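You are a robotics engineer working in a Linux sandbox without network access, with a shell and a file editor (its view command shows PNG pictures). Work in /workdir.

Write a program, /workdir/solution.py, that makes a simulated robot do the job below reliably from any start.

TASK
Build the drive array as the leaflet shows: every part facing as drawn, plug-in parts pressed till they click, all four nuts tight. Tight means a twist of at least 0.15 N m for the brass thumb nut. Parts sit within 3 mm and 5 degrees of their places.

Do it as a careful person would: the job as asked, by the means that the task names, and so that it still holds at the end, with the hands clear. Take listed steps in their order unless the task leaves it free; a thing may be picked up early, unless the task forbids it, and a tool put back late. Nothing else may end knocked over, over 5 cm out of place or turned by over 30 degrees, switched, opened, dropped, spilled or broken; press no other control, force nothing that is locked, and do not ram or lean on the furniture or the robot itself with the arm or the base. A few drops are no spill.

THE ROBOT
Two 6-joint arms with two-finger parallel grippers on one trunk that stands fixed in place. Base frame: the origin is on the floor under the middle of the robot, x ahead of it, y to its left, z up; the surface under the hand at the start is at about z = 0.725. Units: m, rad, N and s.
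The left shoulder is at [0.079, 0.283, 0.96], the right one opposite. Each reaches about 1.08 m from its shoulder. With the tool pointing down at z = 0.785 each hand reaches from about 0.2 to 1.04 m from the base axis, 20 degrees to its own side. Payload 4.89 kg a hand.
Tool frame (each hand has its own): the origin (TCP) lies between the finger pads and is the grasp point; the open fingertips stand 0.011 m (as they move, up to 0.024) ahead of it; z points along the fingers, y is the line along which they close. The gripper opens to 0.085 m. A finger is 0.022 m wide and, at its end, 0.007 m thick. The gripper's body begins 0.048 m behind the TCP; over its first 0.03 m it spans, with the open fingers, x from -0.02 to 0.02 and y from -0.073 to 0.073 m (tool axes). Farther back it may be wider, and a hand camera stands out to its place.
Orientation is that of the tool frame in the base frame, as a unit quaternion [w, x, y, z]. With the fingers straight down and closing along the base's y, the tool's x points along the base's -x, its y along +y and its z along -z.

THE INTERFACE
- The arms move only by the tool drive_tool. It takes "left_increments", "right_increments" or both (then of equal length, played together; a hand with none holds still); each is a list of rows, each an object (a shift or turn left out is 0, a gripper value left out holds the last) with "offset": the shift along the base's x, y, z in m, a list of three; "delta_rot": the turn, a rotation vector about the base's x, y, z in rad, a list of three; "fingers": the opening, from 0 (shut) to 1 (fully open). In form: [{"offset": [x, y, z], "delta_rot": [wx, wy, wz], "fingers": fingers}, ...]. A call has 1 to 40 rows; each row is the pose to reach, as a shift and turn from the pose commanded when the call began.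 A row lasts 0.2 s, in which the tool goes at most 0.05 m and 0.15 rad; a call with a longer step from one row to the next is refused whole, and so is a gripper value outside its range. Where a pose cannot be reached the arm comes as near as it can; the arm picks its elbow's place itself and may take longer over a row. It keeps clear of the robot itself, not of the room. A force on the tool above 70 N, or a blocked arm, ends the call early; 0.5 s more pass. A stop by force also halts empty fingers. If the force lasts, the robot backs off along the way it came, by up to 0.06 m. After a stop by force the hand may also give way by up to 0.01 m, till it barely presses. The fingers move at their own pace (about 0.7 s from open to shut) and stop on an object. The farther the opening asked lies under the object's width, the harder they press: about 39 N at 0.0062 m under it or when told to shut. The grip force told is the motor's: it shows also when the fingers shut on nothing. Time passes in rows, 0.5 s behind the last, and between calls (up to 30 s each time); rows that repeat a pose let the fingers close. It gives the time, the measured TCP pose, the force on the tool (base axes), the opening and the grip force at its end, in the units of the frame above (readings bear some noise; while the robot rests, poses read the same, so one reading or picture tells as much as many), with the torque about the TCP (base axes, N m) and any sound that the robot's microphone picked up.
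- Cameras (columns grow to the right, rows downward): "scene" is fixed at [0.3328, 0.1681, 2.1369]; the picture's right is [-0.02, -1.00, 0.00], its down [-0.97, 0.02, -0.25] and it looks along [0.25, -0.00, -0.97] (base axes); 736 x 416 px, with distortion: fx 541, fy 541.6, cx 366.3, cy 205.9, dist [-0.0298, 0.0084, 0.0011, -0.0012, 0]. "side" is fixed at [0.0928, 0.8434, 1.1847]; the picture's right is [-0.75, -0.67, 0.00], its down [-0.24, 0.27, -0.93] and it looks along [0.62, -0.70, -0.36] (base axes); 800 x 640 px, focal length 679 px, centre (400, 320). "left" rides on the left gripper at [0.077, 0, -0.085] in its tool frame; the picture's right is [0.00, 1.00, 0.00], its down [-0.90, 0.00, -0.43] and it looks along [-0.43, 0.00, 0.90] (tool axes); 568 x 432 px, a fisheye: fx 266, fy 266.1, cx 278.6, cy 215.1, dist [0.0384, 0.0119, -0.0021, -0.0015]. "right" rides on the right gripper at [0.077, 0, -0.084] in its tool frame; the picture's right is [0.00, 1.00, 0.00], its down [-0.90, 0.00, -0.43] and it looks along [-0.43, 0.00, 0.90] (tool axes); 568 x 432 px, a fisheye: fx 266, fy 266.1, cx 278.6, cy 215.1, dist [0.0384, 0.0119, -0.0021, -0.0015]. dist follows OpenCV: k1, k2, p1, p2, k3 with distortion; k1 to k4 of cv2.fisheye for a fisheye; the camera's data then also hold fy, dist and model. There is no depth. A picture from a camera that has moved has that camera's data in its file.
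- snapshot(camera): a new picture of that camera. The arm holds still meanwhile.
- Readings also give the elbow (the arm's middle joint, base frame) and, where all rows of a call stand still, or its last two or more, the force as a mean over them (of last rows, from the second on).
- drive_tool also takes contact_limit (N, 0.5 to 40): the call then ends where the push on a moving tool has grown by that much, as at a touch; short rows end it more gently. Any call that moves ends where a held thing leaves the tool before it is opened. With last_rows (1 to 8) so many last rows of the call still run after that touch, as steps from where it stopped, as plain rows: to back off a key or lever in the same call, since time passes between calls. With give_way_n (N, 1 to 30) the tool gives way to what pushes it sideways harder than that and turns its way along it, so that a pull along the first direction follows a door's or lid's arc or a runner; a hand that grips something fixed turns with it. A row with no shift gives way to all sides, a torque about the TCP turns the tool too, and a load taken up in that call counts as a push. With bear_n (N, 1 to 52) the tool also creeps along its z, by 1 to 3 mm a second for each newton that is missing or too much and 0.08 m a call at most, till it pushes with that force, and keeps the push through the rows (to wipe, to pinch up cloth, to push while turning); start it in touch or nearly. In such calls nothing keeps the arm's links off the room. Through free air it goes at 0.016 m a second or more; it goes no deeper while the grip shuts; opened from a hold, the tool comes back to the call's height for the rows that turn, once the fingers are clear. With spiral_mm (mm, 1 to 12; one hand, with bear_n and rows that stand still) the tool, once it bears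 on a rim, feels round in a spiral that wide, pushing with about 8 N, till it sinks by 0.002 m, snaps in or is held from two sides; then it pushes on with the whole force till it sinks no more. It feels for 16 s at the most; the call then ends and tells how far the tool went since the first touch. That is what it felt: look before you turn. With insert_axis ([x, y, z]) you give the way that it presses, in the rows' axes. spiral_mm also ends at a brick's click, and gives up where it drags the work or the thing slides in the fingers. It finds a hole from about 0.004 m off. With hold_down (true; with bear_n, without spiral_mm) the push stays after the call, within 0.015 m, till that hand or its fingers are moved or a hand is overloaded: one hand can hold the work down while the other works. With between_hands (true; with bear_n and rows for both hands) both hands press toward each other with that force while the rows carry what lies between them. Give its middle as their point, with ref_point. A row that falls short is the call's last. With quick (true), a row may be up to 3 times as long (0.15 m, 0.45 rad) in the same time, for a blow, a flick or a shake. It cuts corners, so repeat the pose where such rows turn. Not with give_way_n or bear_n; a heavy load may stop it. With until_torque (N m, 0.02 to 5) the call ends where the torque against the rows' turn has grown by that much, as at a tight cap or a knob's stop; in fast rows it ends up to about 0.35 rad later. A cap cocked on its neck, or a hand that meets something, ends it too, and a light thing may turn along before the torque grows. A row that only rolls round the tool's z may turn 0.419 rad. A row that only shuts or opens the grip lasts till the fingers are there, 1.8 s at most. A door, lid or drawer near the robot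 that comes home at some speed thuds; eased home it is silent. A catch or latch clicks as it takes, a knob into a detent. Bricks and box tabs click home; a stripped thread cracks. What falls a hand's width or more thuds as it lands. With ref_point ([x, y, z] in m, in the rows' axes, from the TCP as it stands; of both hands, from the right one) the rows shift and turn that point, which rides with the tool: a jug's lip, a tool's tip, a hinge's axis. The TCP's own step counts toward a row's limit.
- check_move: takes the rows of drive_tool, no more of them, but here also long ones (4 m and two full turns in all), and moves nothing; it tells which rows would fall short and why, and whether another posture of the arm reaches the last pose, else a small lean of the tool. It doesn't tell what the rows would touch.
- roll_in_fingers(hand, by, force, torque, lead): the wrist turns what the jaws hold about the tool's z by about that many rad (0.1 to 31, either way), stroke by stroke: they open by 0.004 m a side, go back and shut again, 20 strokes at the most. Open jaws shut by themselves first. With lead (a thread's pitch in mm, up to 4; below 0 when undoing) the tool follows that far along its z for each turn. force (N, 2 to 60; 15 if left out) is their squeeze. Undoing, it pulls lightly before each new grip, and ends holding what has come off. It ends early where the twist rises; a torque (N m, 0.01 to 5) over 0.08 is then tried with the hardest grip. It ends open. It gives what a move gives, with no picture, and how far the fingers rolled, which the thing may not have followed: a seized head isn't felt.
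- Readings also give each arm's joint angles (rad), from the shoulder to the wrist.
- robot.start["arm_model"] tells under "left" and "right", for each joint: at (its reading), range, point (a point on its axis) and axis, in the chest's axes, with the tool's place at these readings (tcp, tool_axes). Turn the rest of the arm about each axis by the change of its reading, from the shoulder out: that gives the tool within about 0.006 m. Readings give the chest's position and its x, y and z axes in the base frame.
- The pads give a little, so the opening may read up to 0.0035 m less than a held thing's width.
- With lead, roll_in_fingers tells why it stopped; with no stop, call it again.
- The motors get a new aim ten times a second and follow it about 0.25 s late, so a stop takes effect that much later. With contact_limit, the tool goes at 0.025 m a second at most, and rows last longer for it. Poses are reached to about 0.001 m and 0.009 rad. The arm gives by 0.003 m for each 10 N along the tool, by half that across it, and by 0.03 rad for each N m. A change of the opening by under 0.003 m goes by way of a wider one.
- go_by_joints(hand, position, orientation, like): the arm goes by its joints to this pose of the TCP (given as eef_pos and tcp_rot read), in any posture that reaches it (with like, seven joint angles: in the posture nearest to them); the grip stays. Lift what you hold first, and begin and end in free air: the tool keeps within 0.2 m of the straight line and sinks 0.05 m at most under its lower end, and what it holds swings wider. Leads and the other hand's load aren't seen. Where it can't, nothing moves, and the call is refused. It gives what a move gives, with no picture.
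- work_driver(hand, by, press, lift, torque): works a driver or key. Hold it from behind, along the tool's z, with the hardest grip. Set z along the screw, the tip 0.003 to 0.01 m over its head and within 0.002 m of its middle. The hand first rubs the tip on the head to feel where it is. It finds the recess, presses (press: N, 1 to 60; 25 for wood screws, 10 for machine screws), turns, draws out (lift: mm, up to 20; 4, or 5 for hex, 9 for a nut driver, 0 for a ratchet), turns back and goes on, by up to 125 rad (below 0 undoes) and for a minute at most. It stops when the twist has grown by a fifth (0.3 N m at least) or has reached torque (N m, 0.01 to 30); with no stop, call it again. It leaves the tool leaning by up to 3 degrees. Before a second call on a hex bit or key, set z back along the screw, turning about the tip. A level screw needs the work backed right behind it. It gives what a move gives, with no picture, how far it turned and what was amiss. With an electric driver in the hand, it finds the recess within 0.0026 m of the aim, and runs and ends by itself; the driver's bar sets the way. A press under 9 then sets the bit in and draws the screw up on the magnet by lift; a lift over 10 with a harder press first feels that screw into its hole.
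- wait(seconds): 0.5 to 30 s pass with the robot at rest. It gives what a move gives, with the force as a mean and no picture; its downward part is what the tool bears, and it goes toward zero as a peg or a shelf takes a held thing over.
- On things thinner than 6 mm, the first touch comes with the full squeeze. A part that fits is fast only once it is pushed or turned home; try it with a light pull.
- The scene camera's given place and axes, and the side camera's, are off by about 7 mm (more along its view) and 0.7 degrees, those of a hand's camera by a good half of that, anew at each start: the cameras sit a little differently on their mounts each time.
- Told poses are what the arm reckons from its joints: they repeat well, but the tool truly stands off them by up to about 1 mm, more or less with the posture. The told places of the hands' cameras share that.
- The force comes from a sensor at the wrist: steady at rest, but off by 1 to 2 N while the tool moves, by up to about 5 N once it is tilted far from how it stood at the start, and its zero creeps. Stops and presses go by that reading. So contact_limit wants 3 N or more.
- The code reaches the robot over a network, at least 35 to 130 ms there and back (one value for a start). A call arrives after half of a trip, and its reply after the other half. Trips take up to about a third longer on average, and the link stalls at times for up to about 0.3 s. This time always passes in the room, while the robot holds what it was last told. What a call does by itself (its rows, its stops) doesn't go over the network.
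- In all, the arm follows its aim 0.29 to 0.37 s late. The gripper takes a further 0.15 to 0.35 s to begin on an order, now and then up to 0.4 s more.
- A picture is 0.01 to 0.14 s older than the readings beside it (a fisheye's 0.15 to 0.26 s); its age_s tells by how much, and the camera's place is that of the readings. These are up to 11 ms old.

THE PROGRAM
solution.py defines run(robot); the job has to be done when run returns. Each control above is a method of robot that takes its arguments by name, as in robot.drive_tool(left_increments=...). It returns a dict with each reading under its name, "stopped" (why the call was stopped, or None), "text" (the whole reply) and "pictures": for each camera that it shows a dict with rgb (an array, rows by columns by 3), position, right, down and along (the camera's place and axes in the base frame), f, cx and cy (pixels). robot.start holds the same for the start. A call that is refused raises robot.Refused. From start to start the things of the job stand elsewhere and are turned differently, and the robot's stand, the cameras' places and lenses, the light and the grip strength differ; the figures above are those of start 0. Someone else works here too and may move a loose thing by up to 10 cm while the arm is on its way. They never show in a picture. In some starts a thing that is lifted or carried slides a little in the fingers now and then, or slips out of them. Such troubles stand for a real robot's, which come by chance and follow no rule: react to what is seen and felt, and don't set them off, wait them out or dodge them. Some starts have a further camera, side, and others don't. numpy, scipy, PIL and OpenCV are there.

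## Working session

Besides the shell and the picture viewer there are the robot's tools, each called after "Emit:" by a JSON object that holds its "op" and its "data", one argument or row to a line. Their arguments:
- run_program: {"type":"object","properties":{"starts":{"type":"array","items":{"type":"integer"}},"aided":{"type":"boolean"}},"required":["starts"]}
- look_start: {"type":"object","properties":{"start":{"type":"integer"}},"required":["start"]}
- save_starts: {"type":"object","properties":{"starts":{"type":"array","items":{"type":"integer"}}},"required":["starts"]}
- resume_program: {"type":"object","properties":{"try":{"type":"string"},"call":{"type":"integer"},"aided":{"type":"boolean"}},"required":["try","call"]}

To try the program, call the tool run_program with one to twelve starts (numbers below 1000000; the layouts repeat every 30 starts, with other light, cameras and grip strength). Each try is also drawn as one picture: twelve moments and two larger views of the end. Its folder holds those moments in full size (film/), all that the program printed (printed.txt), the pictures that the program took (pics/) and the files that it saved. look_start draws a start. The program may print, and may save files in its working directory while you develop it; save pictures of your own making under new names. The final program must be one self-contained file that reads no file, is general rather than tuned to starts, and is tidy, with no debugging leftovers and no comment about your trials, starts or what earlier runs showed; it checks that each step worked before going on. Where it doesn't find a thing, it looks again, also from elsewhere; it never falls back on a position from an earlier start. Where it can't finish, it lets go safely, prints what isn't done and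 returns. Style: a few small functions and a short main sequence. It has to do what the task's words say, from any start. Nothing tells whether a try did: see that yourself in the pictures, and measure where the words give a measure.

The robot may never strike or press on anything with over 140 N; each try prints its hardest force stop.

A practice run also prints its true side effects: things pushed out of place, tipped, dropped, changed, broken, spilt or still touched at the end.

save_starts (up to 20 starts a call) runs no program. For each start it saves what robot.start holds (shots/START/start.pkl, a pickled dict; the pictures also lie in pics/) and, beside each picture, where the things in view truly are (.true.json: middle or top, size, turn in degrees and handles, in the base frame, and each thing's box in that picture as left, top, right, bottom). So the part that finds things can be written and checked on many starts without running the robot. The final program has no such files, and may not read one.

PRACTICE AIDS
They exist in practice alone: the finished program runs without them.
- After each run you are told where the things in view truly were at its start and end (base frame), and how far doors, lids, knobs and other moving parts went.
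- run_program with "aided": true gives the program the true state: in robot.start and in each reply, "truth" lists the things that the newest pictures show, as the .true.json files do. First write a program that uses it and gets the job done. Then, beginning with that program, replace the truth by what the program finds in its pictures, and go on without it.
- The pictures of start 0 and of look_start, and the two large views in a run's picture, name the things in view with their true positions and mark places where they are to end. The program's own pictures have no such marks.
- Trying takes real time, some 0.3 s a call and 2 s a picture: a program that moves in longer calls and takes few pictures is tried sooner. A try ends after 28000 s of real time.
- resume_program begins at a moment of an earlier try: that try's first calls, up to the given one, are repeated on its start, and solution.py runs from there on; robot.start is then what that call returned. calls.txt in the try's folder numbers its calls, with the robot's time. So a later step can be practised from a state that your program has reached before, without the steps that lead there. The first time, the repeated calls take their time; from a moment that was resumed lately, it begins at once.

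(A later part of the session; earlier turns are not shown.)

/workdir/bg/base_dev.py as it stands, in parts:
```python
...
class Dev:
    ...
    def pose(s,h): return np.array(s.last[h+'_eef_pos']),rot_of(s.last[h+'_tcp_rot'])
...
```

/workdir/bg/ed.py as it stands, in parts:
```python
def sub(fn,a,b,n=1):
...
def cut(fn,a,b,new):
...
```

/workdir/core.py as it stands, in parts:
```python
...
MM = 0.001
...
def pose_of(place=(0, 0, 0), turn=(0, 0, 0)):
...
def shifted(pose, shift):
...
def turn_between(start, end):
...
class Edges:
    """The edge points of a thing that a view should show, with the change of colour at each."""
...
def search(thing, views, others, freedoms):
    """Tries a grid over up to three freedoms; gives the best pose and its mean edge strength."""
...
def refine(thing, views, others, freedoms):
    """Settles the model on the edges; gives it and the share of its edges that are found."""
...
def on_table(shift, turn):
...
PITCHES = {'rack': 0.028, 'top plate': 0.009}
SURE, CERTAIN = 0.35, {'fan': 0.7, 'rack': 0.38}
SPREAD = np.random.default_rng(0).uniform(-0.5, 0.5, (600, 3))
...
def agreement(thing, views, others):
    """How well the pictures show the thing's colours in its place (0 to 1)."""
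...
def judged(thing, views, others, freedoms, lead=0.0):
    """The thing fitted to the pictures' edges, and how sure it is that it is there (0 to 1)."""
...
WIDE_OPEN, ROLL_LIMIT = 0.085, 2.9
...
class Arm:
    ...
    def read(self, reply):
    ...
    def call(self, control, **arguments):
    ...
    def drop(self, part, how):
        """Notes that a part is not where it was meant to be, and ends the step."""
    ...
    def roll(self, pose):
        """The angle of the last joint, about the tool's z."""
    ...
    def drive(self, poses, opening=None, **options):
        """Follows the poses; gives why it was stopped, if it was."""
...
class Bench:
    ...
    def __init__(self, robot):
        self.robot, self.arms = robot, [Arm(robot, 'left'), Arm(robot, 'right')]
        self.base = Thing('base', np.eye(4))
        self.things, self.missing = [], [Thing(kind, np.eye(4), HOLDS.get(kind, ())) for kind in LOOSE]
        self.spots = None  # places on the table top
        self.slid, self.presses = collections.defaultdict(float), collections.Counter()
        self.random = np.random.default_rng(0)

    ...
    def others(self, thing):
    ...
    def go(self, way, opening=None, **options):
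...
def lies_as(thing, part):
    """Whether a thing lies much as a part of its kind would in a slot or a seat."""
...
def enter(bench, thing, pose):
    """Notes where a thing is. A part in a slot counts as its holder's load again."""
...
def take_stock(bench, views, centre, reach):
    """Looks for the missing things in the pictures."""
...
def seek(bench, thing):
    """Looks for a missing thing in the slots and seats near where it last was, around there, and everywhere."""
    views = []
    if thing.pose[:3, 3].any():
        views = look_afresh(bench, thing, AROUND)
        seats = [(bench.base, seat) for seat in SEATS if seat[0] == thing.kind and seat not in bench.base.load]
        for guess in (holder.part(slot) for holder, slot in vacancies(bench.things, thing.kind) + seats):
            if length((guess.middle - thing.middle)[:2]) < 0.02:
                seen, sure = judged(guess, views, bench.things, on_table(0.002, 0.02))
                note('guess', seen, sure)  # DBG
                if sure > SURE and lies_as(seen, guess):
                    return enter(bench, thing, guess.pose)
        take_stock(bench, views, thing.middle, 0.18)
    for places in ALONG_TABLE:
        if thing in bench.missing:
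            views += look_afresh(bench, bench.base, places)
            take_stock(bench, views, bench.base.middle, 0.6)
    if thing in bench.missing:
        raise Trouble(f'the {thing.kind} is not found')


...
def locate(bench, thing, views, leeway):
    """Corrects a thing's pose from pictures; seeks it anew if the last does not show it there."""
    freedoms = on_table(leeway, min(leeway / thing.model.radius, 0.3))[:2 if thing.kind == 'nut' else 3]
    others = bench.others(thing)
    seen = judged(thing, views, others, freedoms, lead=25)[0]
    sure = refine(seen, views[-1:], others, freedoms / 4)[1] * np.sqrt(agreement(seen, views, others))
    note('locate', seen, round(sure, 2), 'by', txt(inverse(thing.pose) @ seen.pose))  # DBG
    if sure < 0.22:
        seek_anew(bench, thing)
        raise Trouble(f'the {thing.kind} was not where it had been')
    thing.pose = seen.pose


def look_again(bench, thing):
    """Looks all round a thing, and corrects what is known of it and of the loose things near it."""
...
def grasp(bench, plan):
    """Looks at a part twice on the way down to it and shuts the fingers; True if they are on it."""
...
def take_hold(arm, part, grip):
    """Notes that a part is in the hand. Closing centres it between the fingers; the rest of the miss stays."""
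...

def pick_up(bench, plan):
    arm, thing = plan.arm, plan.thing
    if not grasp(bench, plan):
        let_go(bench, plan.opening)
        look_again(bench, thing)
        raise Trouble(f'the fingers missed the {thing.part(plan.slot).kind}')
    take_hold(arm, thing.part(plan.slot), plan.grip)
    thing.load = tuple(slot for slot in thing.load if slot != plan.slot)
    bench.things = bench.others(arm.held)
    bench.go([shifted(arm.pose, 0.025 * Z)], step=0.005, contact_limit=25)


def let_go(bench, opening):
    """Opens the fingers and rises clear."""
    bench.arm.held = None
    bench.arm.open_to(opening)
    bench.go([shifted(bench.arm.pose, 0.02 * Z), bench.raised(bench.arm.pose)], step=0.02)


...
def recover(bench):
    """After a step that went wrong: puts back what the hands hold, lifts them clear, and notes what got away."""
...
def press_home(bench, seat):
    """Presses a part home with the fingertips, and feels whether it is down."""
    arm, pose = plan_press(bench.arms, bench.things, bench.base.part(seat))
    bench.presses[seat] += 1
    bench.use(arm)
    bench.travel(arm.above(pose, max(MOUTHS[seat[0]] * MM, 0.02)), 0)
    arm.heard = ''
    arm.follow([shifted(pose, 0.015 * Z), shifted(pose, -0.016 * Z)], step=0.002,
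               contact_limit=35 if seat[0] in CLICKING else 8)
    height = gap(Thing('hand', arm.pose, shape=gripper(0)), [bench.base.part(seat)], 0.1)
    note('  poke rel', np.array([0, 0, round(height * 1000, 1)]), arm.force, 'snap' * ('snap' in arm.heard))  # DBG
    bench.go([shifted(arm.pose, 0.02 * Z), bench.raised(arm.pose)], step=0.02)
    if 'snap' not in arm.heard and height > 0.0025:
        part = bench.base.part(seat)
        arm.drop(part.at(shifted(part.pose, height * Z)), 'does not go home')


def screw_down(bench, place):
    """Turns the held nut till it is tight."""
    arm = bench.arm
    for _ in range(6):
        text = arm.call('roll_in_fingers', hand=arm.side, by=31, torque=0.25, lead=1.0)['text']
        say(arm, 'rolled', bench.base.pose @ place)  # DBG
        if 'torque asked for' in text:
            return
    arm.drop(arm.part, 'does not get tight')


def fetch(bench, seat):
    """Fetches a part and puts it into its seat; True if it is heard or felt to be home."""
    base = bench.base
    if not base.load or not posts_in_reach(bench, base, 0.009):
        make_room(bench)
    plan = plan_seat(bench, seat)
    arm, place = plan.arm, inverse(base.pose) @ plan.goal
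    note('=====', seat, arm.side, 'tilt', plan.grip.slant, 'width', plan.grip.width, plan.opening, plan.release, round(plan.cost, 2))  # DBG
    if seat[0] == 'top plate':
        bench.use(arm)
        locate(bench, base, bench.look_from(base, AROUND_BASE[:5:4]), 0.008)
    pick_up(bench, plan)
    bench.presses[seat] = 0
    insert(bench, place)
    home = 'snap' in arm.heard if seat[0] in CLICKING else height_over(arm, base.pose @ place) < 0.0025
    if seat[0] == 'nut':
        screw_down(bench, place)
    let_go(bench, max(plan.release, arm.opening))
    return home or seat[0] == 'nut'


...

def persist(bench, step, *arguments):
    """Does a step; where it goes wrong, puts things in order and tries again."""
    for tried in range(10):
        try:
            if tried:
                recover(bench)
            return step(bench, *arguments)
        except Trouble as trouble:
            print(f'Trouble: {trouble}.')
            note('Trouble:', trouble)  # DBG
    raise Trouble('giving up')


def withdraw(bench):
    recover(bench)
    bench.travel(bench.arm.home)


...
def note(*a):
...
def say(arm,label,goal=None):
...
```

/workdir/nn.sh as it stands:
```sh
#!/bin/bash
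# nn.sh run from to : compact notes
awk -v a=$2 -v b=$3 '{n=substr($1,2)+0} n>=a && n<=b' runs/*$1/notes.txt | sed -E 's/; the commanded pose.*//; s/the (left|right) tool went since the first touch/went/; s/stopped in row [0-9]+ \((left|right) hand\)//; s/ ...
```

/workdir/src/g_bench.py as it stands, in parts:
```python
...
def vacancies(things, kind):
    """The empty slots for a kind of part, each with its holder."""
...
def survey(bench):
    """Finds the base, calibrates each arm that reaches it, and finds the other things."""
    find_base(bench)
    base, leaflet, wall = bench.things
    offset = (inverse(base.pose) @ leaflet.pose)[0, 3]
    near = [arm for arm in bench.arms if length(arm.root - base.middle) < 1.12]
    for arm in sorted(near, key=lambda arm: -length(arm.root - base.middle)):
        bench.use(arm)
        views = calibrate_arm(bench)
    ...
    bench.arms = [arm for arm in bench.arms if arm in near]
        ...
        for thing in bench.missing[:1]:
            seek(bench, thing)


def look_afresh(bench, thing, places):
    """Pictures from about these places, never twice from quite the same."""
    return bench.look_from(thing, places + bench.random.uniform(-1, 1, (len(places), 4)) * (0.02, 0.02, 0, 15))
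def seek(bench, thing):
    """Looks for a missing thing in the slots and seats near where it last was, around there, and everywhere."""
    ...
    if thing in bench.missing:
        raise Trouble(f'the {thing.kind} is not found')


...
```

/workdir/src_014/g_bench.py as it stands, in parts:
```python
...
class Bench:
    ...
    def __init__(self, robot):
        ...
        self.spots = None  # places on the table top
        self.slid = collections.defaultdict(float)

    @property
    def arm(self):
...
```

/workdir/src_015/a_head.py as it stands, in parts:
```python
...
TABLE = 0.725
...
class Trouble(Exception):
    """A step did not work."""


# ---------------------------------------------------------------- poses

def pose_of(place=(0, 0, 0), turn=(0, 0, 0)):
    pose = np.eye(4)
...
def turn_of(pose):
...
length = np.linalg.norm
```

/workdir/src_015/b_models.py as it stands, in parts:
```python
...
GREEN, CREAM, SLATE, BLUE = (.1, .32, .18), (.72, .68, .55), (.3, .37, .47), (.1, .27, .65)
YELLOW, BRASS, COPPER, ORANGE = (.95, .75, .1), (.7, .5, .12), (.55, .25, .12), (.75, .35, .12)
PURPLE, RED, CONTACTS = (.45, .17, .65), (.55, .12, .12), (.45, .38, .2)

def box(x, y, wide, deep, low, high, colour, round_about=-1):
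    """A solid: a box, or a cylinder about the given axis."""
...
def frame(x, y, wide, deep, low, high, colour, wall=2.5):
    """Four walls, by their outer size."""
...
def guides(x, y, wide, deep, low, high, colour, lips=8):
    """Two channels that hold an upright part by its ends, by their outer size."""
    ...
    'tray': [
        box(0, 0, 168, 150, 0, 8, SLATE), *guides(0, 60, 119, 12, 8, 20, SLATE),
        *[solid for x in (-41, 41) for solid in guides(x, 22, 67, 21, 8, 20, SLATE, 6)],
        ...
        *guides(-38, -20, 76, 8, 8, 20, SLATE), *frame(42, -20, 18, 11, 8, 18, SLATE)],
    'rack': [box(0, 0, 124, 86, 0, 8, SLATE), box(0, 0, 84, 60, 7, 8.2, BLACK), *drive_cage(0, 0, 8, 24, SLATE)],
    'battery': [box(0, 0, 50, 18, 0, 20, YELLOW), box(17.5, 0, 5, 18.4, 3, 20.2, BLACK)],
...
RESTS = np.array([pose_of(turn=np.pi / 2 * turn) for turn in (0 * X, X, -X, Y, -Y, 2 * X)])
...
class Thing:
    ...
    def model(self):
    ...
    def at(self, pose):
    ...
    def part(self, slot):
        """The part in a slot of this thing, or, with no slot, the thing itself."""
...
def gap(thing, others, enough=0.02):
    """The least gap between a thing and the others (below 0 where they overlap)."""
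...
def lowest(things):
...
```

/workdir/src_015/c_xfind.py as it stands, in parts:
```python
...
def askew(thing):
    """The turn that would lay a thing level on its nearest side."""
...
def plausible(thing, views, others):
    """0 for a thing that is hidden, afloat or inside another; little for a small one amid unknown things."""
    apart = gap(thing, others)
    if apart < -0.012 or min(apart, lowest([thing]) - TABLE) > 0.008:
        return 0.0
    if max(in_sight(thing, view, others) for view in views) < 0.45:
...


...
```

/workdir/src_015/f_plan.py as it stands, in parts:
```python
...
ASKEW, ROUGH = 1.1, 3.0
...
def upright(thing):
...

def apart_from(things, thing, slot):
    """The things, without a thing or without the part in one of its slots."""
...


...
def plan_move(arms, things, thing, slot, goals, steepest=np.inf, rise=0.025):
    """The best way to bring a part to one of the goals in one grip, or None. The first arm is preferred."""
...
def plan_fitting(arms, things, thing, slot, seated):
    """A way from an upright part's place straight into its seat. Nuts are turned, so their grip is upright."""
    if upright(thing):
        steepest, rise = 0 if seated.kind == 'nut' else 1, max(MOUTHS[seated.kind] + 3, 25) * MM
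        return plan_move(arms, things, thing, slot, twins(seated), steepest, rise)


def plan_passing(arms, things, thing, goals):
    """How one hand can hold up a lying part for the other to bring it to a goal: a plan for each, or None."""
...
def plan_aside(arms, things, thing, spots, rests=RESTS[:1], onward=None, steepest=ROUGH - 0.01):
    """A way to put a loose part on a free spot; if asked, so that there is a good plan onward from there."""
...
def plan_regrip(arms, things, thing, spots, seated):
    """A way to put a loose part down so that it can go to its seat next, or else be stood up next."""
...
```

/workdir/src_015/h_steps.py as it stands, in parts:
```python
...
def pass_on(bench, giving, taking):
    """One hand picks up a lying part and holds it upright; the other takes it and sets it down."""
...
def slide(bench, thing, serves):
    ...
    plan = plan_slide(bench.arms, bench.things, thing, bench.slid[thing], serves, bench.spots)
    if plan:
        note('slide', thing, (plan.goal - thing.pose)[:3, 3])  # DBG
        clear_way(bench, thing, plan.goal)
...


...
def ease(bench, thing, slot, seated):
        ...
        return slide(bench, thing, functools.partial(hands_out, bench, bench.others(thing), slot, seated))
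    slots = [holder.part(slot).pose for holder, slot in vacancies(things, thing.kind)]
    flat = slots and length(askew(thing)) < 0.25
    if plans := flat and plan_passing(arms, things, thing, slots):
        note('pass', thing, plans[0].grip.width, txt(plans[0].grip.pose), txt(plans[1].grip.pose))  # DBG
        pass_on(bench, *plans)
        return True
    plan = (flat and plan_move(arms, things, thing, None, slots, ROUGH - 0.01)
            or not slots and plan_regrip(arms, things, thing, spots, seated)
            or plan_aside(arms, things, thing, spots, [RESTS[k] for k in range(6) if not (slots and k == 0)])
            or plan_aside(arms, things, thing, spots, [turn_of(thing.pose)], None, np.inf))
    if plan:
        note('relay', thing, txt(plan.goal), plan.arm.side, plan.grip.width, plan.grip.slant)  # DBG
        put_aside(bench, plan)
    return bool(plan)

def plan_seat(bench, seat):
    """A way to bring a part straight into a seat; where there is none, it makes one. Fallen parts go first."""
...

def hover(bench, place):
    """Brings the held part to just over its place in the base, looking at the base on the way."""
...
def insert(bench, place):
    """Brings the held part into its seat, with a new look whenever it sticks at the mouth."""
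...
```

```bash
cd /workdir; ./nn.sh 015_start184 38 100 190 | grep -v 'in hand' | head -60
```

```text
#38 shut [548.8 -472.3 760.9][8.8 -0.2 -179.9] F [0.3 -0.5 1.3] open 18.0 grip 21.0 
#42 locate base [717.3 -506.2 725. ][-135.1 0. 0. ] 74,55 0.55 by [-0.2 0.1 0. ][-0.2 0. 0. ]
#45 locate base [717.4 -506. 725. ][-135. 0. 0.] 69,58 0.48 by [-0.2 -0.1 0. ][0.1 0. 0. ]
#46 over rel [0. 0.2 19. ][0. -0.4 -0. ] F [-0.3 -0.3 0.8] open 18.0 grip 21.0 
#47 touch rel [-0. -0.3 8.3][0. 0.3 0.1] F [0.7 -0.1 0.8] open 18.0 grip 21.0 CONTACT6
#48 spiral rel [-0.6 -0.2 1.8][-0.4 -2.8 0.2] F [0. -0.6 1.8] open 18.0 grip 21.0 went: [0.001, 0.001, -0.006] | : SANK
#52 poke rel [0. 0. 3.5] [0.2 3.4 5.4] 
#53 Trouble: the battery does not go home
#62 guess battery [715.1 -598.1 749. ][-134.9 0. 0. ] 64,76 0.558
#62 found battery [716. -598. 749.][-135. 0. 0.] 
#64 poke rel [0. 0. 3.5] [1.5 3.1 3.6] 
#65 Trouble: the battery does not go home
#74 guess battery [715.6 -598.6 749. ][-134.4 0. 0. ] 76,76 0.660
#74 found battery [716. -598. 749.][-135. 0. 0.] 
#74 ===== ('battery', 66.1, 64.1, 24) right tilt 0 width 0.018 0.029 0.029 0.38
#82 locate battery [713.7 -599.9 753.1][-134.4 -9.9 -0.5] 88,82 0.89 by [2.9 -0.3 4.1][0.6 -9.9 -0.5]
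#84 locate battery [713.5 -599.7 753. ][-134.1 -10. -2.3] 90,84 0.87 by [0.1 -0.3 -0.1][0.2 -0.1 -1.7]
#86 shut [718.8 -596. 787.9][-133.9 -10.2 177.5] F [0.8 -1.2 0.2] open 18.4 grip 20.8 
#89 locate base [717.6 -505.7 725. ][-135.1 0. 0. ] 73,56 0.55 by [-0.3 -0.1 0. ][-0.1 0. 0. ]
#92 locate base [717. -506. 725.][-135. 0. 0.] 68,56 0.48 by [0.6 -0.2 0. ][0.2 0. 0. ]
#93 over rel [0.2 0.4 19.3][-0. 0. -0.6] F [-0.2 -0.2 0.7] open 18.4 grip 20.8 
#94 touch rel [-0.3 -0.2 -0.4][-0.1 -0.1 0.1] F [1.5 -0.2 0.2] open 18.0 grip 20.8 heard: snap | CONTACT10
#97 seated [-0.7 0.1 -1.2][0.5 -0.4 -0.1] 0.98 0.78 
#97 ===== ('memory module', 64, -5.2, 25.5) right tilt 0 width 0.004 0.022 0.022 0.03
#99 locate tray [558.3 -701.1 725. ][-135.1 0. 0. ] 72,86 0.67 by [-0.3 -0. 0. ][-0.1 0. 0. ]
```

```bash
cd /workdir; ./nn.sh 015_start183 257 376 170 | grep -v 'in hand' | head -60; echo; ./nn.sh 014_start157 255 295 170 | grep -v 'in hand' | head -30
```

```text
#257 poke rel [0. 0. 14.1] [-0.6 0.4 1.5] 
#258 Trouble: the dust filter does not go home
#266 guess dust filter [741.7 218.3 749. ][-88.4 0. 0. ] 38,66 0.313
#266 found dust filter [741.8 224.2 764.7][-87.1 15.4 0.8] 
#266 relay dust filter [741.8 224.2 764.7][-87.1 15.4 0.8] [587.7 199.4 781. ][0. 90. 0.] left 0.006 0.6
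#274 locate dust filter [743.3 223.4 763.2][-88.6 13.9 0.9] 80,87 0.93 by [1.3 1.4 -1.3][-1.5 -1.5 0.4]
#276 locate dust filter [742.9 223.4 763.3][-88.7 13.8 0.6] 85,83 0.89 by [-0. -0.4 0.1][-0.1 -0. -0.3]
#278 shut [742.6 221.8 825.8][90.9 20.4 179.3] F [0. 0.4 -0.6] open 5.9 grip 37.9 
#281 over rel [-39.9 0.1 -0.4][-0.3 -0.1 0.3] F [-2.4 0.2 -0.3] open 5.9 grip 37.6 
#282 touch rel [0.1 -0.4 0.2][0.3 0. -0.3] F [-2.8 0.2 0.4] open 5.9 grip 36.9 CONTACT16
#292 found dust filter [588.8 198.1 781. ][7.1 90. 0. ] 
#292 pass dust filter [588.8 198.1 781. ][7.1 90. 0. ] 0.006 [-62.4 0. 28. ][0. 90. 0.] [-0. 0. 65.4][180. 0. 180.]
#299 locate dust filter [588.4 198.7 781. ][0.3 90. 0. ] 50,56 0.0 by [-0. 0.7 -0.3][-0. 0. 6.8]
#315 found dust filter [963.6 243.8 756. ][-115.9 31.6 -39. ] 
#315 Trouble: the dust filter was not where it had been
#331 found dust filter [1050.2 635.2 726.3][179.3 0.7 -11.4] 
#331 pass dust filter [1050.2 635.2 726.3][179.3 0.7 -11.4] 0.006 [17.5 -0. 58. ][-0. 45.8 180. ] [-30. 0. 65.4][180. 0. 180.]
#338 locate dust filter [1060.4 637.2 726.5][-179.6 1.1 -7.9] 45,44 0.46 by [-10.2 -2.1 -0.4][1.1 0.2 3.4]
#340 locate dust filter [1054.1 637.2 727.6][179.8 2.2 -8.7] 45,52 0.41 by [6.2 -0.2 1.3][-0.4 1.2 -0.8]
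#342 shut [1034.4 628.7 784.9][170.8 47.5 167.1] F [2.2 -1. 1.1] open 0.0 grip 31.2 
#350 locate dust filter [1057.3 636.6 725. ][179.7 0. -0. ] 33,35 0.27 by [-3.1 1. -2.6][-0.4 -2.2 8.7]
#350 Trouble: the fingers missed the dust filter
#351 ===== ('dust filter', -38.2, -66.1, 24) left tilt 0.4 width 0.006 0.024 0.013 0.96
#359 locate dust filter [1067.2 634.9 725. ][-178. -0. -0.] 25,30 0.0 by [-9.9 1.6 0. ][2.3 -0. 0. ]
#375 found dust filter [1137.1 -94.3 725. ][89.8 0. -0. ] 
#375 Trouble: the dust filter was not where it had been

#260 poke rel [0. 0. 14.7] [0.3 0.6 0.9] 
#261 Trouble: the dust filter does not go home
#270 guess dust filter [740.4 219.4 762.3][-92.6 13.6 -0.1] 79,89 0.744
#270 found dust filter [740.4 219.4 762.3][-92.6 13.6 -0.1] 79,89 true [0. -0.1 -0.6] -0 tilt 14
#270 ===== ('dust filter', -38.2, -66.1, 24) left tilt 0 width 0.006 0.024 0.013 0.34
#278 locate dust filter [740.1 219.4 763.4][-92.5 13.5 -0. ] 82,89 0.95 by [-0.2 -0.3 1.1][0.2 -0.1 0. ]
#280 locate dust filter [740.1 219.5 763.6][-92.5 13.5 0.1] 87,89 0.94 by [-0.1 0.1 0.1][-0. -0. 0.2]
#282 shut [739.5 204.1 827.1][87.3 -13.7 179.9] F [0.8 0.3 0.3] open 5.9 grip 30.4 
#285 locate base [805.3 173.1 725. ][-92.4 0. 0. ] 64,63 0.51 by [-0.7 1.1 0. ][0.1 0. 0. ]
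#287 locate base [805.1 173. 725. ][-92.5 0. 0. ] 64,67 0.53 by [0.1 -0.2 0. ][-0.1 0. 0. ]
#288 over rel [0.3 0.2 38.8][0.1 -0. 0.1] F [0.7 0.8 0.3] open 5.9 grip 30.3 
#289 touch rel [0.3 -0.2 14.8][0.1 -0.2 -0.4] F [0.2 -0.7 -0.8] open 5.9 grip 30.6 CONTACT11
#290 spiral rel [0.7 0.1 1.3][-0.5 0.2 -0.5] F [-0.8 0.9 0.9] open 5.9 grip 30.2 went: [0.000, -0.001, 0.000] | : SANK
#293 seated [0.9 -1.1 1.8][-0.1 -0.3 -0.6] 1.0 0.88 true [1.1 -0.6 0. ] -0 tilt 0
#293 ===== ('drive', -82, -12, 28) left tilt 0 width 0.009 0.016 0.027 0.32
#295 locate rack [689.3 -64.1 725. ][-75.6 0. 0. ] 54,67 0.44 by [1. 0.5 0. ][-0.4 0. 0. ]
```

```bash
cd /workdir; cat drops.py | head -30; grep -h -B1 "slipped out" runs/01[1-5]_*/notes.txt | wc -l; python - <<'E'
import re,glob
for f in sorted(glob.glob('runs/01[1-5]_*/notes.txt')):
    L=open(f).read().split('\n')
    for i,l in enumerate(L):
        if 'slipped out' in l:
            n=int(l.split()[0][1:]); 
            sh=next(x for x in L[i::-1] if ' shut ' in x); m=int(sh.split()[0][1:])
            fd=next((x for x in L[i:] if ' found ' in x),'')
            print(f[5:17],l[:50],'| +%d calls'%(n-m),re.search(r'\[.*?\]',sh)[0],'|',re.sub(r' +',' ',fd)[:75])
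E
sed -n 1,3p runs/015_start207/calls.txt; grep -n "" runs/015_start207/calls.txt | sed -n 1,3p
```

```text
from rv import *
def cases():
    out=[]
    for d in sorted(glob.glob('runs/013_*')):
        L=loadrun(d); prev=None
        for kind,a,b,pose,origin in pickle.load(open(d+'/drops.pkl','rb')):
            ns=[n for n in L if a<n<=b]; th=TH(L,ns[0])
            known=[t.part(s) for t in th for s in (None,*t.load) if t.part(s).kind==kind]
            c=[t for n in ns for t in L[n]['truth'] if NAMES.get(t['name'],t['name'])==kind and all(length(np.array(t['centre'])-k.middle)>.008 for k in known)]
            part=Thing(kind,pose); t=min(c,key=lambda t:length(np.array(t['centre'])-part.middle)) if c else None
            out.append(dict(run=d,L=L,ns=ns,kind=kind,pose=pose,origin=origin,true=t,things=th))
    return out
if __name__=='__main__':
  for i,c in enumerate(cases()):
    t=c['true']; p=Thing(c['kind'],c['pose']); o=Thing(c['kind'],c['origin'])
    print(i,c['run'][14:],c['kind'][:6],f"h{(c['pose'][2,3]-TABLE)*1000:.0f} carried{length((p.middle-o.middle)[:2])*1000:.0f}",*([f"rolled{length((t['centre']-p.middle)[:2])*1000:.0f} z{(t['centre'][2]-TABLE)*1000:.0f} tilt{t['tilt']}"] if t else ['--']),end=' | ' if i%2==0 else '\n')
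  print(t)
110
012_start134 #141 Trouble: the memory module slipped out of the | +1 calls [784. -58.9 778.5] | #151 found memory module [783.1 -60.2 734.2][-90.4 -0.6 -0.7] 75,42 true [-
012_start151 #421 Trouble: the nut slipped out of the fingers | +2 calls [617.6 200.2 753.3] | #430 found nut [619.1 200.3 725.1][90.1 -0. 0. ] 80,68 true [-0.3 0.1 -0.1]
014_start157 #385 Trouble: the nut slipped out of the fingers | +4 calls [609.9 360.3 752.9] | #394 found nut [641. 374.7 730.7][162.5 0. 60.5] 91,75 true [ 0. -0.3 0.4] 
014_start157 #436 Trouble: the nut slipped out of the fingers | +4 calls [677.3 226.5 754.5] | #446 found nut [689.8 212.1 746.3][-81.8 0. 122.7] 82,72 true [-173.9 1.7 1
014_start158 #324 Trouble: the nut slipped out of the fingers | +4 calls [767.1 603. 753.1] | #333 found nut [803.6 616. 736. ][80.1 0. 90. ] 75,80 true [-0.8 -1. -0.4] 
014_start158 #376 Trouble: the nut slipped out of the fingers | +4 calls [590.6 328.6 753.3] | #385 found nut [609.9 356.4 731.5][100.5 0. 59.1] 95,80 true [ 216.8 -122.3
014_start158 #399 Trouble: the nut slipped out of the fingers | +2 calls [810.4 614.9 754.7] | #408 found nut [637.6 326.8 739.1][ 7.4 0. 180. ] 87,65 true [-0.7 0.7 0.1]
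014_start159 #360 Trouble: the nut slipped out of the fingers | +4 calls [614.9 151. 753.9] | #368 found nut [599.3 114.8 736. ][-76.2 0. 90. ] 83,76 true [ 0.3 -1. -0.5
014_start159 #411 Trouble: the nut slipped out of the fingers | +4 calls [772.9 211.9 754.8] | #421 found nut [787.6 219.5 739.1][ 142. 0. -180.] 91,78 true [-0.7 -0.1 0.
014_start160 #378 Trouble: the nut slipped out of the fingers | +4 calls [787.3 505.2 753.8] | #387 found nut [814.6 498. 725.1][-17.5 -0. -0. ] 95,69 true [-1.287e+02 -1
014_start160 #437 Trouble: the nut slipped out of the fingers | +4 calls [814.3 498.3 753.9] | #446 found nut [830.4 463.2 736. ][-20.6 0. 90. ] 91,75 true [103.9 141. 22
014_start161 #237 Trouble: the dust filter slipped out of the f | +2 calls [898.5 -60.1 796.6] | #245 found dust filter [880.3 -24.9 733.3][-90.9 0. 0. ] 69,75 true [ 0.1 0
014_start161 #363 Trouble: the nut slipped out of the fingers | +4 calls [662.5 574.3 754.1] | #372 found nut [705.8 596.7 725.1][61. -0. -0.] 94,71 true [-3.035e+02 -1.3
014_start161 #415 Trouble: the nut slipped out of the fingers | +4 calls [604.9 236.4 754.1] | #424 found nut [591.6 204.8 736. ][ 5.4 0. 90. ] 89,71 true [ 0.7 -1. 0.9] 
014_start163 #259 Trouble: the drive slipped out of the fingers | +4 calls [685.2 -61.7 835.6] | #267 found drive [762.1 233.9 775.8][-175. 53.8 -78.6] 44,77 true [ 2.1 4.6
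014_start165 #319 Trouble: the nut slipped out of the fingers | +4 calls [716.4 614.1 752.8] | #328 found nut [681.8 612.6 736. ][-79.8 -0. 90. ] 84,73 true [100.1 -4. 95
014_start165 #371 Trouble: the nut slipped out of the fingers | +4 calls [602.9 319.1 753.6] | #380 found nut [616. 337.8 731.3][-28.8 0. 57.2] 77,72 true [205.5 63.7 162
014_start168 #248 Trouble: the drive slipped out of the fingers | +2 calls [637.8 -25.8 835.2] | #257 found drive [635.6 -25.7 734.7][-78.1 0. -0. ] 61,45 true [ 0.6 1.3 -1
014_start170 #414 Trouble: the nut slipped out of the fingers | +4 calls [623.2 178.8 753.4] | #423 found nut [647.5 192. 725.1][33. -0. -0.] 97,74 true [55.3 54.8 -0.1] 
014_start170 #467 Trouble: the nut slipped out of the fingers | +4 calls [671.9 194.5 754.3] | #477 found nut [691.5 193.4 748. ][-58.1 0. 130.1] 68,69 true [112.1 103.8 
014_start172 #347 Trouble: the nut slipped out of the fingers | +4 calls [606.2 222.8 753.8] | #356 found nut [617.3 258.2 736. ][-103.6 -0. 90. ] 88,73 true [-0.3 -1. -0
014_start172 #399 Trouble: the nut slipped out of the fingers | +4 calls [676.4 44.2 754.5] | #409 found nut [703.5 48.5 745.3][ 0.3 0. 56.5] 69,58 true [ -91.4 108.4 -1
014_start174 #119 Trouble: the heat sink slipped out of the fin | +2 calls [637.5 516.1 759.8] | #127 found heat sink [665.7 502.5 723.8][158.6 2.3 7.3] 80,89 true [-0.1 2.
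014_start174 #215 Trouble: the fan slipped out of the fingers | +2 calls [732.7 37.3 793.7] | #223 found fan [833.6 280.6 785.7][-90.2 0. 90. ] 47,54 true [-36.5 2.4 -52
1 3.2 s drive_tool
2 6.1 s drive_tool
3 6.2 s snapshot
1:1 3.2 s drive_tool
2:2 6.1 s drive_tool
3:3 6.2 s snapshotTraceback (most recent call last):
  File "<stdin>", line 9, in <module>
TypeError: 'NoneType' object is not subscriptable
```

```bash
cd /workdir; grep -n "Trouble" runs/015_*/notes.txt | cut -c10-110 | awk -F: '{k=$1; c[k]++; if (c[k]<=7) print}' ; ./nn.sh 015_start207 455 480 200 | grep -v "in hand" | head -20; sed -n 455,470p runs/015_start207/calls.txt
```

```text
start180/notes.txt:220:#373 Trouble: the nut slipped out of the fingers
start180/notes.txt:266:#454 Trouble: the nut was not where it had been
start183/notes.txt:146:#258 Trouble: the dust filter does not go home
start183/notes.txt:159:#315 Trouble: the dust filter was not where it had been
start183/notes.txt:166:#350 Trouble: the fingers missed the dust filter
start183/notes.txt:170:#375 Trouble: the dust filter was not where it had been
start183/notes.txt:176:#423 Trouble: the dust filter cannot be brought to its seat
start183/notes.txt:183:#473 Trouble: the dust filter was not where it had been
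start183/notes.txt:189:#525 Trouble: the dust filter was not where it had been
start184/notes.txt:28:#53 Trouble: the battery does not go home
start184/notes.txt:32:#65 Trouble: the battery does not go home
start184/notes.txt:268:#438 Trouble: the nut was not where it had been
start184/notes.txt:280:#453 Trouble: the nut slipped out of the fingers
start185/notes.txt:30:#68 Trouble: the nut slipped out of the fingers
start185/notes.txt:104:#203 Trouble: the heat sink was not where it had been
start201/notes.txt:244:#408 Trouble: the nut slipped out of the fingers
start201/notes.txt:253:#441 Trouble: the fingers missed the nut
start201/notes.txt:259:#482 Trouble: the nut cannot be brought to its seat
start201/notes.txt:269:#528 Trouble: the fingers missed the nut
start201/notes.txt:275:#572 Trouble: the nut cannot be brought to its seat
start201/notes.txt:281:#617 Trouble: the nut cannot be brought to its seat
start201/notes.txt:287:#661 Trouble: the nut cannot be brought to its seat
start203/notes.txt:238:#387 Trouble: the nut slipped out of the fingers
start203/notes.txt:269:#441 Trouble: the nut slipped out of the fingers
start203/notes.txt:284:#471 Trouble: the nut slipped out of the fingers
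start205/notes.txt:91:#164 Trouble: the controller card slipped out of the fingers
start205/notes.txt:191:#359 Trouble: the drive slipped out of the fingers
start205/notes.txt:196:#408 Trouble: the drive is not found
start205/notes.txt:199:#466 Trouble: the drive is not found
start205/notes.txt:204:#497 Trouble: the drive was not where it had been
start205/notes.txt:207:#531 Trouble: the drive is not found
start205/notes.txt:212:#570 Trouble: the drive was not where it had been
start206/notes.txt:46:#105 Trouble: the fingers missed the nut
start207/notes.txt:29:#68 Trouble: the battery slipped out of the fingers
start207/notes.txt:34:#86 Trouble: the battery needs another grip
start207/notes.txt:39:#99 Trouble: the battery slipped out of the fingers
start207/notes.txt:257:#472 Trouble: the nut slipped out of the fingers
start207/notes.txt:262:#513 Trouble: the nut was not where it had been
start207/notes.txt:266:#529 Trouble: the nut was not where it had been
start207/notes.txt:270:#572 Trouble: the nut is not found
start209/notes.txt:105:#185 Trouble: the fan needs another grip
start209/notes.txt:226:#380 Trouble: the nut slipped out of the fingers
#455 locate base [797.4 159.2 725. ][-90.1 0. 0. ] 72,85 0.65 by [0.1 0. 0. ][0. 0. 0.]
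#456 over rel [0. 0.5 19.1][0.1 0.3 -0.1] F [0.2 0.1 -1.1] open 22.0 grip 30.4 
#457 touch rel [0.3 0.3 9.1][0.1 -0.2 0. ] F [0.5 -0.1 0.2] open 22.0 grip 31.1 CONTACT8
#458 spiral rel [-1.2 -1. 5.7][-0.1 -0.4 -0.1] F [1.1 -0.5 -0.5] open 21.6 grip 30.7 went: [-0.002, -0.000, -0.003] | : SANK
#459 rolled rel [-1.7 -1.6 3. ][-149.9 -0. 0.4] F [0.3 -0.2 -1. ] open 32.4 grip 0.1 fingers rolled: 18.326 | strokes: 7
#460 rolled rel [-1. -0.9 0.3][-149.6 -0.2 -0.3] F [0.3 0.2 -1.2] open 31.6 grip 0.1 fingers rolled: 15.708 | strokes: 6
#461 !! roll_in_fingers fingers rolled: 4.346 | strokes: 4 | stopped: the twist at the wrist rose to the torque asked for
#461 rolled rel [-1.7 -1.6 -0.6][0.6 0.3 -0.1] F [0.1 0.7 -0.8] open 31.6 grip 0.1 fingers rolled: 4.346 | strokes: 4 | stopped: the twist at the wrist rose to the torque asked for
#464 seated [0.1 -0.5 -2.6][0. 0.3 -0.2] 0.9 0.78 
#464 ===== ('nut', 106, 71, 139) left tilt 0 width 0.022 0.039 0.039 0.09
#466 locate nut [608.4 203.2 725.1][5.6 0. 0. ] 100,80 0.9 by [0.4 -0.5 0. ][0. 0. 0.]
#468 locate nut [608.4 203.3 725.1][5.6 0. 0. ] 91,77 0.72 by [0. 0.1 0. ][0. 0. 0.]
#470 shut [608.6 203.5 753.5][3.550e+01 -1.000e-01 -1.799e+02] F [0.5 0.6 -0.7] open 20.4 grip 30.8 
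#472 !! drive_tool heard: thud, thud, thud | : the held thing left the tool
#472 Trouble: the nut slipped out of the fingers
455 1359.6 s snapshot
456 1370.2 s drive_tool
457 1372.3 s drive_tool
458 1378.4 s drive_tool
459 1443.0 s roll_in_fingers
460 1506.8 s roll_in_fingers
461 1542.7 s roll_in_fingers
462 1544.3 s drive_tool
463 1545.8 s drive_tool
464 1545.9 s snapshot
465 1551.0 s drive_tool
466 1551.0 s snapshot
467 1553.0 s drive_tool
468 1553.1 s snapshot
469 1555.7 s drive_tool
470 1557.3 s drive_tool
```

```bash
cd /workdir; for s in 180 184 201 203 209; do grep -B3 "nut slipped" runs/015_start$s/notes.txt | grep -E "roll" | cut -c1-260; done; grep -h "rolled rel" runs/015_*/notes.txt | sed -E 's/.*grip [-0-9.]+ //; s/[0-9.]+/N/g' | sort | uniq -c; grep -h "guess" runs/01[345]_*/notes.txt | awk '{print $3,$4,$NF}' | sed -E 's/\[.* / /' | cut -c1-28 | sort | tr '\n' ';' | cut -c1-1500
```

```text
#373 !! roll_in_fingers heard: thud | fingers rolled: 2.793 | strokes: 2 | stopped: the grip shut on nothing
#453 !! roll_in_fingers heard: thud | fingers rolled: 2.443 | strokes: 2 | stopped: the grip shut on nothing
#408 !! roll_in_fingers heard: thud | fingers rolled: 2.618 | strokes: 2 | stopped: the grip shut on nothing
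#470 !! roll_in_fingers fingers rolled: 2.618 | strokes: 2 | stopped: the grip shut on nothing
#470   rolled rel [ 3.4 -7.6 12.7][30.2 0.5 -1.3] F [-0.2 -0.7  0.9] open 9.2 grip 31.4 fingers rolled: 2.618 | strokes: 2 | stopped: the grip shut on nothing
#471 !! roll_in_fingers heard: thud | fingers rolled: 2.217 | strokes: 2 | stopped: the grip shut on nothing
#380 !! roll_in_fingers heard: thud | fingers rolled: 2.618 | strokes: 2 | stopped: the grip shut on nothing
     72 fingers rolled: N | strokes: N
      1 fingers rolled: N | strokes: N | stopped: the grip shut on nothing
     36 fingers rolled: N | strokes: N | stopped: the twist at the wrist rose to the torque asked for
battery  0.02184154193307416;battery  0.5584409357267125;battery  0.6606908843435276;battery  2.310418481430352e-;controller card 0.0316796725;drive  0.0;drive  0.0;drive  0.06389807301633578;drive  0.06827338967619867;drive  0.0821383931960631;drive  0.3272229716612023;drive  0.329455587079872;drive  0.3494844272930509;drive  0.40444852593209596;dust filter 0.08591336755874;dust filter 0.31348405495430;dust filter 0.43098896575171;dust filter 0.74430857694075;fan  0.0;heat sink 0.0;heat sink 0.0;heat sink 0.0248780933850891;nut  0.0;nut  0.0;nut  0.0;nut  0.0;nut  0.0;nut  0.000663272136390006;nut  0.001219860729782821;nut  0.003995371386702366;nut  0.005647317448692675;nut  0.00696316135273874;nut  0.007460243651839024;nut  0.008619345940069852;nut  0.013895385694171803;nut  0.015806693986619096;nut  0.02673410301365982;nut  0.0426754406729184;nut  0.04652342080046787;nut  0.049164263977327344;nut  0.05001585620910217;nut  0.052319947152446034;nut  0.05633633455125981;nut  0.0719288605017549;nut  0.14373213251009578;nut  0.33356381984712696;nut  0.49227055363827116;nut  0.508100021133976;nut  0.5236709404251986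;nut  0.5786477354931342;nut  0.6046907755773332;nut  0.771689914130413;nut  0.8055934122412611;
```

```bash
cd /workdir; cat > /tmp/e16.py <<'E'
import sys; sys.path.insert(0,'/workdir')
from ed import *
A,B,C,D,F,G,H='src/a_head.py src/b_models.py src/c_xfind.py src/d_arm.py src/f_plan.py src/g_bench.py src/h_steps.py'.split()
Zm='src/z_main.py'
sub(A,'''    """A step did not work."""
''','''    """A step did not work."""


class DeadEnd(Trouble):
    """A step did not work, though all was looked at again."""
''')
# D: darker guides
sub(B,"PURPLE, RED, CONTACTS = (.45, .17, .65), (.55, .12, .12), (.45, .38, .2)","PURPLE, RED, CONTACTS, SHADED = (.45, .17, .65), (.55, .12, .12), (.45, .38, .2), (.165, .2, .26)")
cut(B,"        box(0, 0, 168, 150, 0, 8, SLATE)","    'rack': [",'''        box(0, 0, 168, 150, 0, 8, SLATE), *guides(0, 60, 119, 12, 8, 20, SHADED),
        *[solid for x in (-41, 41) for solid in guides(x, 22, 67, 21, 8, 20, SHADED, 6)],
        *[solid for x in (-41, 41) for solid in guides(x, -56, 75, 10, 8, 20, SHADED)],
        *guides(-38, -20, 76, 8, 8, 20, SHADED), *frame(42, -20, 18, 11, 8, 18, SHADED)],
''')
# C: duplicates
sub(C,'''    apart = gap(thing, others)
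    if apart < -0.012 or min(apart, lowest([thing]) - TABLE) > 0.008:
''','''    apart, alike = gap(thing, others), [other for other in others if other.kind == thing.kind]
    if apart < -0.012 or gap(thing, alike) < -0.004 or min(apart, lowest([thing]) - TABLE) > 0.008:
''')
# G: leaning parts
sub(F,'''def apart_from(''','''def on_edge(thing):
    """Whether a flat part stands on an edge or a corner, with its faces upright."""
    return abs(thing.pose[2, thing.model.size.argmin()]) < 0.07


def apart_from(''')
sub(F,'''    """A way from an upright part's place straight into its seat. Nuts are turned, so their grip is upright."""
    if upright(thing):
''','''    """A way from a standing part's place straight into its seat. Nuts are turned, so their grip is upright."""
    if upright(thing) or on_edge(thing) and thing.pose[2, 2] > np.cos(0.35):
''')
cut(H,"    slots = [holder.part(slot).pose for holder, slot in vacancies(things, thing.kind)]","    if plan:\n        note('relay'",'''    slots = [holder.part(slot).pose for holder, slot in vacancies(things, thing.kind)]
    steady = slots and (length(askew(thing)) < 0.25 or on_edge(thing))
    if plans := steady and plan_passing(arms, things, thing, slots):
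        note('pass', thing, plans[0].grip.width, txt(plans[0].grip.pose), txt(plans[1].grip.pose))  # DBG
        pass_on(bench, *plans)
        return True
    rests = [rest for rest in RESTS if not (slots and on_edge(thing.at(rest)))]
    plan = (steady and plan_move(arms, things, thing, None, slots, ROUGH - 0.01)
            or not slots and plan_regrip(arms, things, thing, spots, seated)
            or plan_aside(arms, things, thing, spots, rests)
            or plan_move(arms, things, thing, None, slots, ROUGH - 0.01)
            or plan_aside(arms, things, thing, spots, [turn_of(thing.pose)], None, np.inf))
''')
# bounded search
sub(H,'''                seek(bench, thing)
    raise Trouble(f'the {seat[0]} cannot be brought to its seat')''','''                seek(bench, thing)
            if looked:
                break
            looked = True
    raise DeadEnd(f'the {seat[0]} cannot be brought to its seat')''')
sub(G,"raise Trouble(f'the {thing.kind} is not found')","raise DeadEnd(f'the {thing.kind} is not found')")
print(open(H).read().split('def plan_seat')[1].split('def hover')[0])
E
python /tmp/e16.py; grep -n "0.55\|SLATE" tr2.py | head
```

```text
(bench, seat):
    """A way to bring a part straight into a seat; where there is none, it makes one. Fallen parts go first."""
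    for _ in range(5):
        seated, found = bench.base.part(seat), sources(bench.things, seat[0])
        found = [source for source in found if source[0].fallen] or found
        plans = [plan for source in found if (plan := plan_fitting(bench.arms, bench.things, *source, seated))]
        if plans:
            return min(plans, key=lambda plan: plan.cost)
        if not any(ease(bench, *source, seated) for source in found):
            for thing in dict(found):
                (seek_anew if thing.fallen else look_again)(bench, thing)
            for thing, _ in sources(bench.missing, seat[0])[:1]:
                seek(bench, thing)
            if looked:
                break
            looked = True
    raise DeadEnd(f'the {seat[0]} cannot be brought to its seat')



26:        SH=tuple(.55*x for x in SLATE)
28:        SOLIDS['tray']=[box(0,0,168,150,0,8,SLATE),*two(8,20,SH)]; model_of.cache_clear(); ev(C)
```

```bash
cd /workdir; cat > /tmp/e17.py <<'E'
import sys; sys.path.insert(0,'/workdir')
from ed import *
A,B,C,D,F,G,H='src/a_head.py src/b_models.py src/c_xfind.py src/d_arm.py src/f_plan.py src/g_bench.py src/h_steps.py'.split()
Zm='src/z_main.py'
sub(H,'''            if looked:
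                break
            looked = True
''','''            break
''')
cut(H,'def persist(','def withdraw','''def persist(bench, step, *arguments):
    """Does a step; where it goes wrong, puts things in order and tries again."""
    patience = 12
    while patience > 0:
        try:
            if patience < 12:
                recover(bench)
            return step(bench, *arguments)
        except Trouble as trouble:
            print(f'Trouble: {trouble}.')
            note('Trouble:', trouble)  # DBG
            patience -= 3 if isinstance(trouble, DeadEnd) else 1
    raise Trouble('giving up')


''') if 'def persist(' in open(H).read() else None
# A
cut(H,'def screw_down(','def fetch(','''def screw_down(bench, place):
    """Starts the held nut on its thread before the fingers first open, and turns it till it is tight."""
    arm = bench.arm
    arm.drive([arm.pose] * 3, bear_n=10)
    say(arm, 'pressed', bench.base.pose @ place)  # DBG
    turns = np.linspace(0, np.clip(ROLL_LIMIT - arm.roll(arm.pose), 0, 1.6), 9)[1:]
    arm.drive([arm.pose @ pose_of(turn=turn * Z) for turn in turns], bear_n=8)
    say(arm, 'started', bench.base.pose @ place)  # DBG
    for _ in range(6):
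        text = arm.call('roll_in_fingers', hand=arm.side, by=31, torque=0.25, lead=1.0)['text']
        say(arm, 'rolled', bench.base.pose @ place)  # DBG
        if 'torque asked for' in text:
            return
        if 'shut on nothing' in text:
            break
    arm.drop(arm.part, 'does not get tight')


''')
# E
sub(H,'''    if seat[0] == 'nut':
        screw_down(bench, place)
''','''    if seat[0] == 'nut':
        screw_down(bench, place)
    elif not home and length(turn_between(base.pose @ place, arm.part.pose)[:2]) > 0.045:
        arm.drop(arm.part, 'has caught on its seat')
''')
# F
sub(H,'''    if 'snap' not in arm.heard and height > 0.0025:
        part = bench.base.part(seat)
        arm.drop(part.at(shifted(part.pose, height * Z)), 'does not go home')''','''    if 'snap' not in arm.heard and not -0.004 < height < 0.0025:
        part = bench.base.part(seat)
        arm.drop(part.at(shifted(part.pose, max(height, 0) * Z)), 'does not go home')''')
# B
for f in (G,H): sub(f,'bench.presses','bench.tries',0) if 'bench.presses' in open(f).read() else None
sub(G,'''        self.slid, self.presses = collections.defaultdict(float), collections.Counter()
''','''        self.slid = collections.defaultdict(float)
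        self.tries = collections.Counter()  # how often a part has been pressed in a seat, or missed in a slot
''')
cut(G,"        for guess in (holder.part(slot) for holder, slot in vacancies","        take_stock(bench, views, thing.middle, 0.18)",'''        for holder, slot in vacancies(bench.things, thing.kind) + seats:
            guess = holder.part(slot)
            if length((guess.middle - thing.middle)[:2]) < 0.02:
                seen, sure = judged(guess, views, bench.things, on_table(0.002, 0.02))
                note('guess', seen, sure)  # DBG
                if sure > LIKELY.get(thing.kind, SURE) + 0.06 * bench.tries[slot] and lies_as(seen, guess):
                    return enter(bench, thing, guess.pose)
''')
sub(C,"SURE, CERTAIN = 0.35, {'fan': 0.7, 'rack': 0.38}","SURE, CERTAIN, LIKELY = 0.35, {'fan': 0.7, 'rack': 0.38}, {'drive': 0.2}")
cut(H,'def pick_up(','def let_go(','''def pick_up(bench, plan):
    arm, thing = plan.arm, plan.thing
    gripped = grasp(bench, plan)
    if not gripped and (arm.opening > MM / 2 or not plan.slot):
        let_go(bench, plan.opening)
        look_again(bench, thing)
        raise Trouble(f'the fingers missed the {thing.part(plan.slot).kind}')
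    thing.load = tuple(slot for slot in thing.load if slot != plan.slot)
    if not gripped:
        bench.tries[plan.slot] += 1
        arm.drop(thing.part(plan.slot), 'is not in its slot')
    take_hold(arm, thing.part(plan.slot), plan.grip)
    bench.things = bench.others(arm.held)
    bench.go([shifted(arm.pose, 0.025 * Z)], step=0.005, contact_limit=25)


''')
sub(G,'''    sure = refine(seen, views[-1:], others, freedoms / 4)[1] * np.sqrt(agreement(seen, views, others))
''','''    telling = [view for view in views if len(Edges(view, seen, others).local) > 20]
    sure = refine(seen, telling[-1:], others, freedoms / 4)[1] * np.sqrt(agreement(seen, views, others))
''')
sub(G,"seeks it anew if the last does not show it there","seeks it anew if the last that should does not show it there")
E
python /tmp/e17.py; cat src/z_main.py | head -20; grep -n "def persist" src/*; ./build.sh; python -m pyflakes core.py 2>/dev/null | head
```

```text
def persist(bench, step, *arguments):
    """Does a step; where it goes wrong, puts things in order and tries again."""
    for tried in range(10):
        try:
            if tried:
                recover(bench)
            return step(bench, *arguments)
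        except Trouble as trouble:
            print(f'Trouble: {trouble}.')
            note('Trouble:', trouble)  # DBG
    raise Trouble('giving up')


def withdraw(bench):
    recover(bench)
    bench.travel(bench.arm.home)


src/z_main.py:3:def persist(bench, step, *arguments):
```

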